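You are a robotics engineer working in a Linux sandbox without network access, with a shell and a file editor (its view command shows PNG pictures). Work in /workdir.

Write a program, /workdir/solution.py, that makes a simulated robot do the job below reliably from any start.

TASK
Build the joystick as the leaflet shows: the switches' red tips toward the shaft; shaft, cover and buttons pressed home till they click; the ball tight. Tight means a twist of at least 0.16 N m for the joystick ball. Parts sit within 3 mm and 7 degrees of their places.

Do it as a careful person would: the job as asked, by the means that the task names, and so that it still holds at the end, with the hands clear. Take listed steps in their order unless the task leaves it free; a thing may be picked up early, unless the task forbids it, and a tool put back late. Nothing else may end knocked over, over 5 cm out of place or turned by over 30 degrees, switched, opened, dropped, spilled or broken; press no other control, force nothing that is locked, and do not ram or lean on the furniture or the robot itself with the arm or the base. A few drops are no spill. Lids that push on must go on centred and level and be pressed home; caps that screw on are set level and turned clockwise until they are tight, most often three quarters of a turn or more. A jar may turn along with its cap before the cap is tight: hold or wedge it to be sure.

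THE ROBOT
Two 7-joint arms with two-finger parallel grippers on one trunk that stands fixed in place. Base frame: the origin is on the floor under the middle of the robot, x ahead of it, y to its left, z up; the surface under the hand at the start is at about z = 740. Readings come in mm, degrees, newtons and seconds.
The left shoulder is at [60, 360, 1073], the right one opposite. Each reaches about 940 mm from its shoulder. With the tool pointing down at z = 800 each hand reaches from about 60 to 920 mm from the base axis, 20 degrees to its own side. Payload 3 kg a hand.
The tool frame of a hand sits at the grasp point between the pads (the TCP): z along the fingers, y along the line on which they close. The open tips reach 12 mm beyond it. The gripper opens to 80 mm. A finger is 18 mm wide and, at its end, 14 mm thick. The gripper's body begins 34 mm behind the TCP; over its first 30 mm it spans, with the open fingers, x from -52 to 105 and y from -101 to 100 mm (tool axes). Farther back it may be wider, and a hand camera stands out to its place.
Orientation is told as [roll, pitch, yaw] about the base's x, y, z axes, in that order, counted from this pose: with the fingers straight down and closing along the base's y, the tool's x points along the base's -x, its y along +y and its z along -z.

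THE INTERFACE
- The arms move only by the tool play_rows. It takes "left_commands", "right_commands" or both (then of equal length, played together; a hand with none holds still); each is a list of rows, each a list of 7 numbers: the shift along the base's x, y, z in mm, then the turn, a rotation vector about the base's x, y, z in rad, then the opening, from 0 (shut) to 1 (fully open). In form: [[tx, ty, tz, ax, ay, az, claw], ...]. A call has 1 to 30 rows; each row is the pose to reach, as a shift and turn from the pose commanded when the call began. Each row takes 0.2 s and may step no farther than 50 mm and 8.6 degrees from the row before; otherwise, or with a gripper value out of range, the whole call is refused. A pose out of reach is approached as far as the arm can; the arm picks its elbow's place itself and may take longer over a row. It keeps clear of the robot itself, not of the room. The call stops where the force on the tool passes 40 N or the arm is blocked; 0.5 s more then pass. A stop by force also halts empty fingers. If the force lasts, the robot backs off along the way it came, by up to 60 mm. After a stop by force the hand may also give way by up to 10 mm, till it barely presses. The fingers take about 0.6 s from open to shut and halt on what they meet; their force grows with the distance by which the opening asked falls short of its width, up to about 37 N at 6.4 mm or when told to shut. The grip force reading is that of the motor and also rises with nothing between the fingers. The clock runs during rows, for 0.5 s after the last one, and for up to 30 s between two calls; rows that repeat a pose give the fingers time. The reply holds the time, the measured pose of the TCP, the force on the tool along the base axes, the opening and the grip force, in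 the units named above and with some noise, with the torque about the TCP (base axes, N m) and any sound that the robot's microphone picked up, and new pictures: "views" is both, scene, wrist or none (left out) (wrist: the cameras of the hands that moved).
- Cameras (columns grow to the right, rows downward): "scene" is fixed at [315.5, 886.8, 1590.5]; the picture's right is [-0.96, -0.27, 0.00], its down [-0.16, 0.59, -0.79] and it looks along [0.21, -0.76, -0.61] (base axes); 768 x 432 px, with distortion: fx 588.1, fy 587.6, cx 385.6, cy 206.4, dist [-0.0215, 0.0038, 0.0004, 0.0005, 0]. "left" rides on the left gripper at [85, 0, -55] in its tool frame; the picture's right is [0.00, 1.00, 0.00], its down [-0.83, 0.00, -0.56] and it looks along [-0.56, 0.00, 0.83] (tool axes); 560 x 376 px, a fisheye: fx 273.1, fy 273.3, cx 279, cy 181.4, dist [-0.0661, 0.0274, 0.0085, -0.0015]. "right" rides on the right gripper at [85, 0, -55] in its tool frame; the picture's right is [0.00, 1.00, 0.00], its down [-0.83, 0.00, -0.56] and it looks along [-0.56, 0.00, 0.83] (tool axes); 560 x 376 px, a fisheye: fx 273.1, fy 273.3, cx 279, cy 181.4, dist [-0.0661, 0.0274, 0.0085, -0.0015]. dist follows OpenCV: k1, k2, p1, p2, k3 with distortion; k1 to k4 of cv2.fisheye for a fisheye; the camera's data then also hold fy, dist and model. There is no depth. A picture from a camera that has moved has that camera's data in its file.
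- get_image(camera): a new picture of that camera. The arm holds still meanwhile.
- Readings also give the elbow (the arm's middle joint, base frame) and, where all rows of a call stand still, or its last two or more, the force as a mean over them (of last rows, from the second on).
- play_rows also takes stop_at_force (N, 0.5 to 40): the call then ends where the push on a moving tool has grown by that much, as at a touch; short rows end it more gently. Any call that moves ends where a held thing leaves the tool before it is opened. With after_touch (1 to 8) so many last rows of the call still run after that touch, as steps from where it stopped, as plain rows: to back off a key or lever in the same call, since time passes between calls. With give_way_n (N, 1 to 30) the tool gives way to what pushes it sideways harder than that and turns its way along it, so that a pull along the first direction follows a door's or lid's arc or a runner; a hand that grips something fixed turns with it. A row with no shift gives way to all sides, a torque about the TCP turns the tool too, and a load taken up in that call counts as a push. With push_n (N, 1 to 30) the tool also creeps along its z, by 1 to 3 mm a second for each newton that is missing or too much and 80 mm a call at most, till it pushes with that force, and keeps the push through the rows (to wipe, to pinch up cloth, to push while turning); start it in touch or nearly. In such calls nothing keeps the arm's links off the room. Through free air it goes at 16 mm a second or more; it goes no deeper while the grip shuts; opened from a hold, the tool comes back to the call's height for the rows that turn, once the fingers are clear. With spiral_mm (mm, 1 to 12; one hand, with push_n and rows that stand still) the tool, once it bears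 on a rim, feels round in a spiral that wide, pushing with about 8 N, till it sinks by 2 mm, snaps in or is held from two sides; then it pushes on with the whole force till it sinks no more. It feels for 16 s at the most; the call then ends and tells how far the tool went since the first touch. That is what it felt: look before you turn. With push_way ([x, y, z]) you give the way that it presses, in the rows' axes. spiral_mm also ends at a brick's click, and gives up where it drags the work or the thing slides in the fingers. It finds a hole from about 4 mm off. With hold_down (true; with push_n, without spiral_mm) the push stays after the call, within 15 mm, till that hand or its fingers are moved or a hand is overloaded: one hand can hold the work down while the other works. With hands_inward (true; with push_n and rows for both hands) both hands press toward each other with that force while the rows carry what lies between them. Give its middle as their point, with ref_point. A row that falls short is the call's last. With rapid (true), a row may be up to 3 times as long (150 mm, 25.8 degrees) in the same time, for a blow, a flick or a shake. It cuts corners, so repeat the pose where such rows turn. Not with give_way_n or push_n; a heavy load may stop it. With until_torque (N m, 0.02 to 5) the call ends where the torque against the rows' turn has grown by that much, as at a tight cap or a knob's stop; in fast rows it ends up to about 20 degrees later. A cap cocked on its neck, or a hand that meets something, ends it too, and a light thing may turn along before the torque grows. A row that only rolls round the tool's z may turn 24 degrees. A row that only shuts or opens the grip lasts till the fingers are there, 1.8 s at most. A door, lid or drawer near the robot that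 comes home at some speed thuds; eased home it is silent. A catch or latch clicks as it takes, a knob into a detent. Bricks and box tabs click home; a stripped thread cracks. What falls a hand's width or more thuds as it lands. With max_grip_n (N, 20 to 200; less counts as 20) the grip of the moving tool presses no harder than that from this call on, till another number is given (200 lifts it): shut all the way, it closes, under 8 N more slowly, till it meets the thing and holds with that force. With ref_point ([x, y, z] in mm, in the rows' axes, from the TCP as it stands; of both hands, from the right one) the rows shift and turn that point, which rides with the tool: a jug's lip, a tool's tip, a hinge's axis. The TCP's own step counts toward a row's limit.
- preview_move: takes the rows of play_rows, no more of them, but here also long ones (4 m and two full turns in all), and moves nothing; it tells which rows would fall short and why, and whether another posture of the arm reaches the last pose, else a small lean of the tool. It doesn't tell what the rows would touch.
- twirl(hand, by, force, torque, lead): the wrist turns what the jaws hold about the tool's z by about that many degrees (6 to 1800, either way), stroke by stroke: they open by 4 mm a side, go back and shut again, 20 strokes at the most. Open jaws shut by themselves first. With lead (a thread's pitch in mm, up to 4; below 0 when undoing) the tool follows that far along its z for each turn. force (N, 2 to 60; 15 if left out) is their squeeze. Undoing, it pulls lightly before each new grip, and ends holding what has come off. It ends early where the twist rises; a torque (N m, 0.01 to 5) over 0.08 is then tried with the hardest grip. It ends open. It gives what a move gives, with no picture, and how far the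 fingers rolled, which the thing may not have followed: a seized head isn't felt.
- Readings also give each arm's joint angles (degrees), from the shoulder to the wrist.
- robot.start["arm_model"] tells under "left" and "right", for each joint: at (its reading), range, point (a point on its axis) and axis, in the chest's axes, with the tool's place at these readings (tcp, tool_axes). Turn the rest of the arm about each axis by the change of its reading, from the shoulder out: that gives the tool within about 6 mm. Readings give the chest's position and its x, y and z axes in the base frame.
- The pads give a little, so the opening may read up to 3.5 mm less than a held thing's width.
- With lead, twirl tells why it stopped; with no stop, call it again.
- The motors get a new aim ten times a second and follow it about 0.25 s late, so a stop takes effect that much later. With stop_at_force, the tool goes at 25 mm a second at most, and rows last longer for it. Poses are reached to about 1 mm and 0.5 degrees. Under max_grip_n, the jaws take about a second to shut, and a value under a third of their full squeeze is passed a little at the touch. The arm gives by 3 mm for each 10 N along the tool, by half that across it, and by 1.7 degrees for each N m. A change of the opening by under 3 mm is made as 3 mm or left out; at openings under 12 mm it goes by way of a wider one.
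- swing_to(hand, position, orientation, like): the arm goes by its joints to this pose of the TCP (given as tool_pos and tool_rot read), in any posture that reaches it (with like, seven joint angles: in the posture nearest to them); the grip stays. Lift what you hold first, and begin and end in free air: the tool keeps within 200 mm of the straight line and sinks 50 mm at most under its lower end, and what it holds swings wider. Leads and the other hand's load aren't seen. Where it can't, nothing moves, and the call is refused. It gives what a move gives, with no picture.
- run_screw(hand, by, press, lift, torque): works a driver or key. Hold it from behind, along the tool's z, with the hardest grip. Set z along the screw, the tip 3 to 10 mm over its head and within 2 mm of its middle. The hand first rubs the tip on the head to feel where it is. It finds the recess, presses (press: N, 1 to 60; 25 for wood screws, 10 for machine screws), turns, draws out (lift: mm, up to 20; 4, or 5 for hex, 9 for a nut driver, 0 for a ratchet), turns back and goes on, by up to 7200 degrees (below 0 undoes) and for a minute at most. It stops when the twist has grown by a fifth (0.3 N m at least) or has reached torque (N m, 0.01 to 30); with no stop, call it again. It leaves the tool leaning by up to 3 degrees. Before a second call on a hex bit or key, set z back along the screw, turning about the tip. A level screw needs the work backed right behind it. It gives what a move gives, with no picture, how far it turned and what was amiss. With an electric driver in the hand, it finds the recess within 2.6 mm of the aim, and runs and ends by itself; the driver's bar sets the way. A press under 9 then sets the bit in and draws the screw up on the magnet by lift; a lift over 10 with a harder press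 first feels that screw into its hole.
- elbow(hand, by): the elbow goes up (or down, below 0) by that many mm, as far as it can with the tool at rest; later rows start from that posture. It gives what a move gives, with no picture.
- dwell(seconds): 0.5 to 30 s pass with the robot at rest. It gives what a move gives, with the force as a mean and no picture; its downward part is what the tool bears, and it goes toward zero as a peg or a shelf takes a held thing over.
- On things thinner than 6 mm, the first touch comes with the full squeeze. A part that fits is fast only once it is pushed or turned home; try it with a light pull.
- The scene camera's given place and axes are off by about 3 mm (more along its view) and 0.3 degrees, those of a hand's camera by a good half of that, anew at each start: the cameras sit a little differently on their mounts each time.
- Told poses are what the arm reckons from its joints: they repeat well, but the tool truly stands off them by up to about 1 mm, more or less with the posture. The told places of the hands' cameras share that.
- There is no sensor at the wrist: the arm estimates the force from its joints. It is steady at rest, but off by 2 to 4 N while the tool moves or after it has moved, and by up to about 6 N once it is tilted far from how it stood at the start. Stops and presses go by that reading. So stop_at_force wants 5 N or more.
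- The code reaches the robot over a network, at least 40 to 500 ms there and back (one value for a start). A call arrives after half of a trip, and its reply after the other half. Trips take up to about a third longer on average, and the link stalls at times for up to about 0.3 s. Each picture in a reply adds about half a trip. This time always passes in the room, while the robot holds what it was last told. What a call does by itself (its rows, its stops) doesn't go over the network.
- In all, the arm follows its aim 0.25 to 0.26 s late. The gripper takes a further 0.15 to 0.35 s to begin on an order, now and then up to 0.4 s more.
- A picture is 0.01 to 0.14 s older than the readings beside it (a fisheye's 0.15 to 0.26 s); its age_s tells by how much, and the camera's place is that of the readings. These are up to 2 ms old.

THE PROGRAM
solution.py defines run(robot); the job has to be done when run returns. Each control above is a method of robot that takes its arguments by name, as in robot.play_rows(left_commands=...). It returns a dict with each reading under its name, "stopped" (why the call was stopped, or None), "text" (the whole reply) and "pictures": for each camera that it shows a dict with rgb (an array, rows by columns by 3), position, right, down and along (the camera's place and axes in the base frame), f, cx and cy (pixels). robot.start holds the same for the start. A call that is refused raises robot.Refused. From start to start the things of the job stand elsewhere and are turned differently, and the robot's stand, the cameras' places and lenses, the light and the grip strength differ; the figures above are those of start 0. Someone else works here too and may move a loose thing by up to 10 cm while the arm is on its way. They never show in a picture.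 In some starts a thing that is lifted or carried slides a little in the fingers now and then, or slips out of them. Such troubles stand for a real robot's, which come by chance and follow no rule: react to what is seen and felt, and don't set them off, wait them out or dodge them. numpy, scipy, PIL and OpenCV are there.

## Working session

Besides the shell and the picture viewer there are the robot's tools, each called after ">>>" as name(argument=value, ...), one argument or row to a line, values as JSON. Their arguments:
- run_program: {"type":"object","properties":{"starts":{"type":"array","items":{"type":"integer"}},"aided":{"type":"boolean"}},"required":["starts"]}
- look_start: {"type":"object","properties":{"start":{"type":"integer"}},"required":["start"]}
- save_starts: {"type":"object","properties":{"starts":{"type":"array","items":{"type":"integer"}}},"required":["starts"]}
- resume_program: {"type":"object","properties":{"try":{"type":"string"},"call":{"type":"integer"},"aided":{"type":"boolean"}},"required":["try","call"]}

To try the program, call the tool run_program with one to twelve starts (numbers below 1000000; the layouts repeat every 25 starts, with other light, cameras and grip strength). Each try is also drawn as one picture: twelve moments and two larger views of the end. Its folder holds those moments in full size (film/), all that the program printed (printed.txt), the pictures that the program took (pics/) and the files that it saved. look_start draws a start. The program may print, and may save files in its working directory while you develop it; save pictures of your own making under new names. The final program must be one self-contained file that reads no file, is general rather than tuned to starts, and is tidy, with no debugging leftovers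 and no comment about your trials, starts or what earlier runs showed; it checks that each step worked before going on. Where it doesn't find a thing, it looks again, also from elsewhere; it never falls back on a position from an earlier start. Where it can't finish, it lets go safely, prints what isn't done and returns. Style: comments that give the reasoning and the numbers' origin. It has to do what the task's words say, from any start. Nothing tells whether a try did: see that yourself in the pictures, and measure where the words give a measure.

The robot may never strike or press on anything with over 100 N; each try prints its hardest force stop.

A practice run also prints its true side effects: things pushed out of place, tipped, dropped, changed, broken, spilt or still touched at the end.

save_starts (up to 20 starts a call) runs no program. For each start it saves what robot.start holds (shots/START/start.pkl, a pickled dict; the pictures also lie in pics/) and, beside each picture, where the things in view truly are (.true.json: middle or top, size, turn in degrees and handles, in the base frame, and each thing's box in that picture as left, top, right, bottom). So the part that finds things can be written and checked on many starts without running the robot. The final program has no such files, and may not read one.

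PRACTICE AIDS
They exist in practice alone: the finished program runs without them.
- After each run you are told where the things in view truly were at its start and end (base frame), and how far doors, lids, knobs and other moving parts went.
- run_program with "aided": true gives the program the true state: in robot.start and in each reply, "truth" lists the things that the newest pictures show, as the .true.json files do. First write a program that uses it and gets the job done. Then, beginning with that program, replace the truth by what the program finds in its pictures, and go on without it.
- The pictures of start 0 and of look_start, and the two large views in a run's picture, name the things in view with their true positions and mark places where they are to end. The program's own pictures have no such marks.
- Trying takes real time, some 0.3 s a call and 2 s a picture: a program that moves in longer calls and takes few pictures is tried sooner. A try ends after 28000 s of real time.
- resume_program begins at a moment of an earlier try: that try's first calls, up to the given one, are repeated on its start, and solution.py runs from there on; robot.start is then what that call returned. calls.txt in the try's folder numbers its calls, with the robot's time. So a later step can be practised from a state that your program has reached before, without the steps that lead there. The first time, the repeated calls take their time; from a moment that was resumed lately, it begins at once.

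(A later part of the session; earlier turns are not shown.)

```bash
cd /workdir; python3 dev/summ.py runs/033_* | cut -c1-1100; sed -n '/== shaft/,$p' runs/033_start57/log.txt | cut -c1-200 | head -90
```

```text
033_start34 Frbut Frswi | swi1 B.53 -0.2 s.56 | swi2 -0.1 s.38 | swi3 -0.1 s.73 | swi4 B.54 B.53 0.0 s.83 | sha 2.6 p1.3/1 | bus 2.1 s.79 | cov Frcov 0.8 p-0.3/1 | but1 14 1.6 p-2.7/1 | but2 1.5 p-2.5/1 | was 0.3 s.47 | sle -0.9 s.66 | bal <<ball: the fingers did not close squarely on the ball>> -0.4 tw720 tw720 tw678 [twist 0.42 0.37]
033_start57 Frbut Frswi | swi1 2.6 6.5 2.6 s.81 | swi2 -0.2 s.58 | swi3 0.2 s.87 | swi4 2.1 6.2 5.3 2.2 s.67 | sha -2.2 <<shaft: the shaft does not click>> Frsha Frsha Frsha Frsha Frsha Frsha Frsha Frsha Frsha Frsha <<shaft: the shaft can not be set upright>> <<shaft: there is no way to get at the shaft>> <<shaft: there is no way to get at the shaft>> Frsha Frsha Frsha Frsha Frsha Frsha Frsha Frsha Frsha Frsha <<shaft: the shaft can not be set upright>> <<shaft: there is no way to get at the shaft>> Frsha Frsha Frsha Frsha Frsha Frsha Frsha Frsha Frsha Frsha <<shaft: the shaft can not be set upright>> Frsha Frsha Frsha Frsha Frsha Frsha Frsha Frsha Frsha Frsha <<shaft: the shaft can not be set upright>> Frsha Frsha Frsha Frsha Frsha Frsha Frsha Frsha Frsha Frsha <<shaft: the shaft can not be set upright>> Frsha Frsha Frsha Frsha Frsha Frsha Frsha Frsha Frsha Frsha <<shaft: the shaft can not be set upright>> <<Stopped, as the shaft can not be set upright. Not done: shaft, bush, cover, button 1, butt>>
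033_start60 Frbut | swi1 -0.3 s.71 | swi2 -0.3 s.83 | swi3 0.0 s.75 | swi4 -0.2 s.85 | sha 2.3 p1.2/1 | bus 43 43 43 2.0 s.62 | cov Frcov <<cover: the cover is no longer where it was>> Frcov 0.5 p-0.5/1 | but1 1.9 p-1.4/1 | but2 2.2 p-1.4/1 | was 1.3 s.44 | sle -1.0 s.71 | bal -0.9 tw720 tw720 tw673 [twist 0.57 0.56]
033_start63 Frswi | swi1 -0.0 s.63 | swi2 0.2 s.60 | swi3 B.51 -0.2 s.73 | swi4 B.53 -0.2 s.65 | sha 2.6 p1.1/1 | bus 2.1 s.59 | cov Frcov 0.5 p-0.9/1 | but1 2.2 p-2.0/1 | but2 1.6 p-2.5/1 | was 3.9 s.45 | sle -0.9 s.51 | bal -0.5 tw720 tw720 tw720 tw2 [twist 0.29 0.34]
033_start64 Frbal Frswi | swi1 0.0 s.69 | swi2 -0.1 s.85 | swi3 Frswi 0.0 s.88 | swi4 Frswi <<switch 4: the switch slipped out of the fingers>> <<switch 4: the fingers did not close squarely on the switch>> -0.7 s.85 | sha 2.5 p1.2/1 | bus 44 2.2 s.42 | cov 1.0 p-0.5/1 | but1 <<button 1: the button slipped out of the fingers>> Frbut 2.2 p-0.9/1 | but2 <<button 2: no loose button is to be seen>> Frbut Frbut 1.8 p0.2/1 | was 1.5 s.61 | sle -1.1 s.74 | bal -0.3 tw720 tw720 tw720 tw2 [twist 0.56 0.42]
033_start65 Frbus Frswi | swi1 -0.3 s.83 | swi2 0.0 s.85 | swi3 -0.3 s.77 | swi4 Frswi <<switch 4: the fingers did not close squarely on the switch>> Frswi <<switch 4: the switch slipped out of the fingers>> 0.0 s.92 | sha 2.2 p1.1/1 | bus 1.9 s.78 | cov Frcov 0.8 p-3.2/1 | but1 2.2 p-2.2/1 | but2 Flbut 2.3 p-1.9/1 | was 0.4 s.64 | sle -0.9 s.77 | bal -0.3 tw720 tw720 tw720 tw2 [twist 0.34 0.32]
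033_start66 Frswi | swi1 0.2 s.77 | swi2 0.0 s.75 | swi3 0.1 s.81 | swi4 -0.2 s.83 | sha 2.4 p1.1/1 | bus 43 1.0 s.74 | cov 0.7 p-2.5/1 | but1 1.9 p-1.7/1 | but2 0.8 p-1.6/1 | was 0.8 s.58 | sle -0.9 s.59 | bal -0.3 tw720 tw720 tw720 tw2 [twist 0.36 0.32]
033_start67 Frbut | swi1 B.52 0.1 s.77 | swi2 0.2 s.54 | swi3 -0.2 s.88 | swi4 0.0 s.65 | sha 2.6 p1.3/1 | bus 1.9 s.56 | cov Frcov 0.6 p-0.7/1 | but1 2.2 p0.8/1 | but2 1.0 p0.9/1 | was 1.6 s.56 | sle -0.7 s.75 | bal -0.4 tw720 tw720 tw681 [twist 0.48 0.35]
033_start70 Frbal | swi1 -0.1 s.87 | swi2 -0.3 s.94 | swi3 -0.5 s.69 | swi4 0.2 s.88 | sha 2.7 p1.1/1 | bus 2.2 s.79 | cov <<cover: the cover is no longer where it was>> 6.8 6.4 6.6 6.8 6.6 3.6 <<cover: the cover does not click>> 0.8 p-0.4/1 | but1 2.0 p-2.3/1 | but2 1.6 p-2.7/1 | was 0.9 s.60 | sle -0.7 s.78 | bal -0.4 tw720 tw720 tw683 [twist 0.36 0.38]
033_start72 Frswi | swi1 -0.1 s.88 | swi2 0.1 s.77 | swi3 -0.3 s.48 | swi4 -0.4 s.85 | sha 2.6 p-5.5/1 | bus 43 43 43 43 SP 1.6 s.80 | cov Flcov 0.6 p-0.6/1 | but1 1.9 p-2.1/1 | but2 1.8 p-2.1/1 | was 1.1 s.71 | sle -0.9 s.86 | bal -0.5 tw720 tw720 tw720 tw1 [twist 0.51 0.47]
033_start73 Frbut Frswi | swi1 -0.3 s.73 | swi2 B.52 0.1 s.67 | swi3 -0.3 s.60 | swi4 B.52 1.3 s.71 | sha 2.6 p1.2/1 | bus 1.7 s.81 | cov Frcov 5.0 6.8 5.2 5.4 5.0 4.8 B.54 4.6 7.1 4.7 4.5 4.4 p3.0/1 | but1 9 p2.1/1 | but2 1.8 p0.2/1 | was 0.8 s.31 s.43 | sle -0.7 s.74 | bal -0.2 tw720 tw720 tw720 tw2 [twist 0.47 0.42]
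033_start78 Frbut | swi1 B.51 -0.1 s.87 | swi2 -1.6 s.77 | swi3 -0.0 s.83 | swi4 0.2 s.87 | sha 2.6 p1.3/1 | bus 43 43 43 2.1 s.66 | cov 0.9 p-0.3/1 | but1 0.6 p0.4/1 | but2 1.9 p0.8/1 | was 1.1 s.59 | sle 10 -0.8 s.78 | bal -0.3 tw720 tw720 tw675 [twist 0.29 0.31]
== shaft #226 t=393
 402 v37 base base(780.8,-106.5,740.1 y-90.1 t0.0 s0.74) d [0.14, 0.03, 0.0] [0.0, 0.0, -0.0]
 408 v38 again shaft(797.9,-248.2,751.1 y0.0 t0.0 s0.84) d [-0.08, -0.67, 0.0] [0.0, 0.0, 0.0]
 412 v39 again shaft(797.9,-248.3,751.1 y0.0 t0.0 s0.84) d [-0.04, -0.04, 0.0] [0.0, 0.0, 0.0]
 412 v39 again block(797.4,-248.2,740.1 y-85.9 t0.0 s0.83) d [-0.64, -0.69, 0.0] [0.0, 0.0, -0.8]
 426 v40 base base(780.4,-106.4,740.1 y-90.0 t0.0 s0.67) d [-0.34, 0.11, 0.0] [0.0, 0.0, 0.1]
 431 v40 gap [0.43, 0.15, -2.2]
   #256 play_rows stopped in row 19 (right hand): the force on the tool passed its limit at 40 N (the readings are from after the stop); the commanded pose is now the m
shaft: the shaft does not click
 559 v51 examined shaft(656.0,-203.4,754.8 y-102.5 t102.3 s0.56)
 559 v51 fetch right shaft(656.0,-203.4,754.8 y-102.5 t102.3 s0.56) 0 8.40 [630.66, -225.75, 755.39] 102.30
 576 v52 again shaft(656.0,-203.9,754.8 y-101.4 t102.3 s0.54) d [-0.43, -0.46, 0.0] [-0.0, -0.0, 1.1]
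 579 v53 again shaft(656.1,-203.9,754.8 y-102.5 t102.3 s0.69) d [0.55, -0.03, 0.0] [-0.0, 0.0, -1.1]
 628 v57 examined shaft(631.7,-225.6,753.7 y145.0 t102.8 s0.60)
 628 v57 fetch right shaft(631.7,-225.6,753.7 y145.0 t102.8 s0.60) 0 8.40 [630.66, -225.75, 755.89] 102.82
 641 v58 again shaft(631.3,-225.0,753.7 y145.9 t102.8 s0.69) d [-0.15, 0.91, 0.0] [0.0, -0.0, 0.9]
 644 v59 again shaft(631.2,-225.1,753.7 y146.1 t102.8 s0.61) d [-0.13, -0.02, 0.0] [-0.0, 0.0, 0.2]
 690 v63 examined shaft(631.7,-225.7,753.5 y129.0 t103.3 s0.55)
 690 v63 fetch right shaft(631.7,-225.7,753.5 y129.0 t103.3 s0.55) 0 8.40 [630.66, -225.75, 756.35] 103.30
 702 v64 again shaft(631.2,-225.3,753.5 y129.0 t103.3 s0.54) d [-0.57, 0.39, 0.0] [0.0, -0.0, -0.0]
 706 v65 again shaft(631.2,-225.2,753.5 y130.2 t103.3 s0.58) d [0.26, 0.51, 0.0] [0.0, 0.0, 1.2]
 752 v69 examined shaft(631.5,-226.1,753.8 y145.8 t103.0 s0.55)
 752 v69 fetch right shaft(631.5,-226.1,753.8 y145.8 t103.0 s0.55) 0 8.40 [630.66, -225.75, 756.09] 103.02
 764 v70 again shaft(631.0,-226.1,753.8 y145.8 t103.0 s0.62) d [-0.51, -0.02, 0.0] [-0.0, 0.0, -0.0]
 768 v71 again shaft(631.1,-225.9,753.8 y145.7 t103.0 s0.54) d [0.03, 0.11, 0.0] [0.0, 0.0, -0.1]
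 813 v75 examined shaft(631.4,-225.4,754.8 y140.9 t102.4 s0.56)
 813 v75 fetch right shaft(631.4,-225.4,754.8 y140.9 t102.4 s0.56) 0 8.40 [630.66, -225.75, 755.44] 102.35
 826 v76 again shaft(631.2,-225.5,754.8 y141.3 t102.4 s0.75) d [-0.16, 0.13, 0.0] [-0.0, -0.0, 0.4]
 829 v77 again shaft(631.2,-225.4,754.8 y141.6 t102.4 s0.67) d [0.12, 0.18, 0.0] [-0.0, -0.0, 0.3]
 875 v81 examined shaft(631.5,-225.6,753.8 y136.7 t103.5 s0.54)
 875 v81 fetch right shaft(631.5,-225.6,753.8 y136.7 t103.5 s0.54) 0 8.40 [630.66, -225.75, 756.55] 103.49
 888 v82 again shaft(631.0,-225.3,753.8 y136.6 t103.5 s0.55) d [-0.55, 0.28, 0.0] [-0.0, -0.0, -0.1]
 891 v83 again shaft(630.9,-225.4,753.8 y137.4 t103.5 s0.55) d [0.12, 0.26, 0.0] [-0.0, -0.0, 0.8]
 937 v87 examined shaft(631.3,-225.3,754.4 y133.5 t102.6 s0.55)
 937 v87 fetch right shaft(631.3,-225.3,754.4 y133.5 t102.6 s0.55) 0 8.40 [630.66, -225.75, 755.69] 102.61
 950 v88 again shaft(630.9,-225.0,754.4 y134.1 t102.6 s0.75) d [-0.27, 0.46, 0.0] [-0.0, -0.0, 0.5]
 953 v89 again shaft(630.9,-225.0,754.4 y134.2 t102.6 s0.68) d [0.02, 0.07, 0.0] [0.0, 0.0, 0.1]
 999 v93 examined shaft(631.4,-226.1,754.3 y145.6 t102.5 s0.54)
 999 v93 fetch right shaft(631.4,-226.1,754.3 y145.6 t102.5 s0.54) 0 8.40 [630.66, -225.75, 755.58] 102.50
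 1011 v94 again shaft(631.1,-226.0,754.3 y144.9 t102.5 s0.55) d [-0.41, -0.18, 0.0] [-0.0, -0.0, -0.6]
 1014 v95 again shaft(631.2,-225.9,754.3 y144.8 t102.5 s0.57) d [0.02, 0.06, 0.0] [0.0, 0.0, -0.2]
 1060 v99 examined shaft(631.0,-226.2,753.8 y130.6 t102.9 s0.61)
 1060 v99 fetch right shaft(631.0,-226.2,753.8 y130.6 t102.9 s0.61) 0 8.40 [630.66, -225.75, 755.94] 102.87
 1073 v100 again shaft(630.7,-225.8,753.8 y130.4 t102.9 s0.57) d [-0.32, 0.31, 0.0] [0.0, -0.0, -0.2]
 1076 v101 again shaft(630.9,-225.7,753.8 y131.6 t102.9 s0.62) d [0.4, 0.59, 0.0] [-0.0, 0.0, 1.2]
 1123 v105 examined shaft(631.1,-225.3,753.8 y141.8 t103.8 s0.61)
 1123 v105 fetch right shaft(631.1,-225.3,753.8 y141.8 t103.8 s0.61) 0 8.40 [630.66, -225.75, 756.83] 103.78
 1135 v106 again shaft(630.5,-225.4,753.8 y141.8 t103.8 s0.60) d [-0.63, -0.13, 0.0] [0.0, 0.0, 0.0]
 1138 v107 again shaft(630.5,-225.2,753.8 y142.8 t103.8 s0.58) d [0.27, 0.57, 0.0] [0.0, 0.0, 1.0]
 1184 v111 examined shaft(631.5,-225.8,753.9 y153.8 t103.2 s0.55)
shaft: the shaft can not be set upright
shaft: there is no way to get at the shaft
shaft: there is no way to get at the shaft
 1392 v136 examined shaft(631.8,-225.7,753.7 y149.7 t103.2 s0.58)
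 1392 v136 fetch right shaft(631.8,-225.7,753.7 y149.7 t103.2 s0.58) 0 8.40 [630.66, -225.75, 756.26] 103.19
 1405 v137 again shaft(631.4,-225.4,753.7 y150.5 t103.2 s0.76) d [-0.27, 0.57, 0.0] [-0.0, -0.0, 0.8]
 1409 v138 again shaft(631.3,-225.5,753.7 y150.6 t103.2 s0.64) d [-0.09, -0.02, 0.0] [0.0, -0.0, 0.1]
 1454 v142 examined shaft(630.6,-225.7,753.8 y152.6 t103.1 s0.64)
 1454 v142 fetch right shaft(630.6,-225.7,753.8 y152.6 t103.1 s0.64) 0 8.40 [630.66, -225.75, 756.22] 103.15
 1466 v143 again shaft(630.0,-225.4,753.8 y152.6 t103.1 s0.59) d [-0.62, 0.3, 0.0] [0.0, 0.0, -0.0]
 1469 v144 again shaft(629.9,-225.4,753.8 y152.9 t103.1 s0.53) d [0.03, 0.15, 0.0] [0.0, 0.0, 0.2]
 1516 v148 examined shaft(631.5,-225.5,753.7 y145.3 t103.3 s0.57)
 1516 v148 fetch right shaft(631.5,-225.5,753.7 y145.3 t103.3 s0.57) 0 8.40 [630.66, -225.75, 756.37] 103.31
 1528 v149 again shaft(631.3,-225.2,753.7 y146.1 t103.3 s0.70) d [-0.03, 0.59, 0.0] [0.0, 0.0, 0.7]
 1531 v150 again shaft(631.3,-225.2,753.7 y146.3 t103.3 s0.64) d [-0.04, 0.01, 0.0] [-0.0, -0.0, 0.2]
 1577 v154 examined shaft(631.4,-225.6,753.9 y163.0 t103.8 s0.53)
 1577 v154 fetch right shaft(631.4,-225.6,753.9 y163.0 t103.8 s0.53) 0 8.40 [630.66, -225.75, 756.85] 103.81
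 1589 v155 again shaft(631.1,-225.3,753.9 y162.8 t103.8 s0.59) d [-0.36, 0.18, 0.0] [-0.0, -0.0, -0.2]
 1592 v156 again shaft(631.2,-225.2,753.9 y163.5 t103.8 s0.57) d [0.18, 0.42, 0.0] [-0.0, 0.0, 0.7]
 1639 v160 examined shaft(631.3,-225.7,754.6 y149.7 t102.5 s0.55)
 1639 v160 fetch right shaft(631.3,-225.7,754.6 y149.7 t102.5 s0.55) 0 8.40 [630.66, -225.75, 755.56] 102.48
 1651 v161 again shaft(631.2,-225.5,754.6 y149.7 t102.5 s0.63) d [-0.06, 0.22, 0.0] [0.0, -0.0, 0.0]
 1654 v162 again shaft(631.1,-225.6,754.6 y150.0 t102.5 s0.63) d [0.01, 0.01, 0.0] [0.0, 0.0, 0.3]
 1700 v166 examined shaft(631.1,-225.4,753.7 y144.4 t103.1 s0.58)
 1700 v166 fetch right shaft(631.1,-225.4,753.7 y144.4 t103.1 s0.58) 0 8.40 [630.66, -225.75, 756.12] 103.06
 1712 v167 again shaft(630.5,-225.3,753.7 y144.3 t103.1 s0.56) d [-0.62, -0.0, 0.0] [-0.0, 0.0, -0.1]
 1715 v168 again shaft(630.5,-225.2,753.7 y144.9 t103.1 s0.55) d [0.13, 0.36, 0.0] [0.0, 0.0, 0.6]
 1761 v172 examined shaft(632.0,-225.2,754.1 y151.2 t102.7 s0.56)
 1761 v172 fetch right shaft(632.0,-225.2,754.1 y151.2 t102.7 s0.56) 0 8.40 [630.66, -225.75, 755.8] 102.73
 1774 v173 again shaft(631.5,-224.9,754.1 y151.6 t102.7 s0.64) d [-0.4, 0.45, 0.0] [-0.0, 0.0, 0.5]
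 1777 v174 again shaft(631.4,-225.0,754.1 y151.6 t102.7 s0.64) d [-0.11, -0.08, 0.0] [-0.0, -0.0, -0.0]
 1822 v178 examined shaft(631.2,-226.1,754.3 y148.1 t102.5 s0.52)
 1822 v178 fetch right shaft(631.2,-226.1,754.3 y148.1 t102.5 s0.52) 0 8.40 [630.66, -225.75, 755.54] 102.46
 1834 v179 again shaft(630.6,-226.0,754.3 y147.3 t102.5 s0.60) d [-0.79, -0.21, 0.0] [0.0, -0.0, -0.8]
 1837 v180 again shaft(630.6,-225.9,754.3 y148.4 t102.5 s0.62) d [0.22, 0.56, 0.0] [-0.0, 0.0, 1.2]
 1883 v184 examined shaft(631.1,-225.4,754.4 y144.1 t102.4 s0.53)
 1883 v184 fetch right shaft(631.1,-225.4,754.4 y144.1 t102.4 s0.53) 0 8.40 [630.66, -225.75, 755.44] 102.35
 1896 v185 again shaft(630.7,-225.5,754.4 y144.5 t102.4 s0.70) d [-0.32, 0.01, -0.0] [-0.0, 0.0, 0.4]
 1899 v186 again shaft(630.7,-225.5,754.4 y144.8 t102.4 s0.66) d [0.06, 0.16, 0.0] [0.0, 0.0, 0.4]
 1945 v190 examined shaft(631.4,-225.3,753.8 y139.1 t102.9 s0.57)
```

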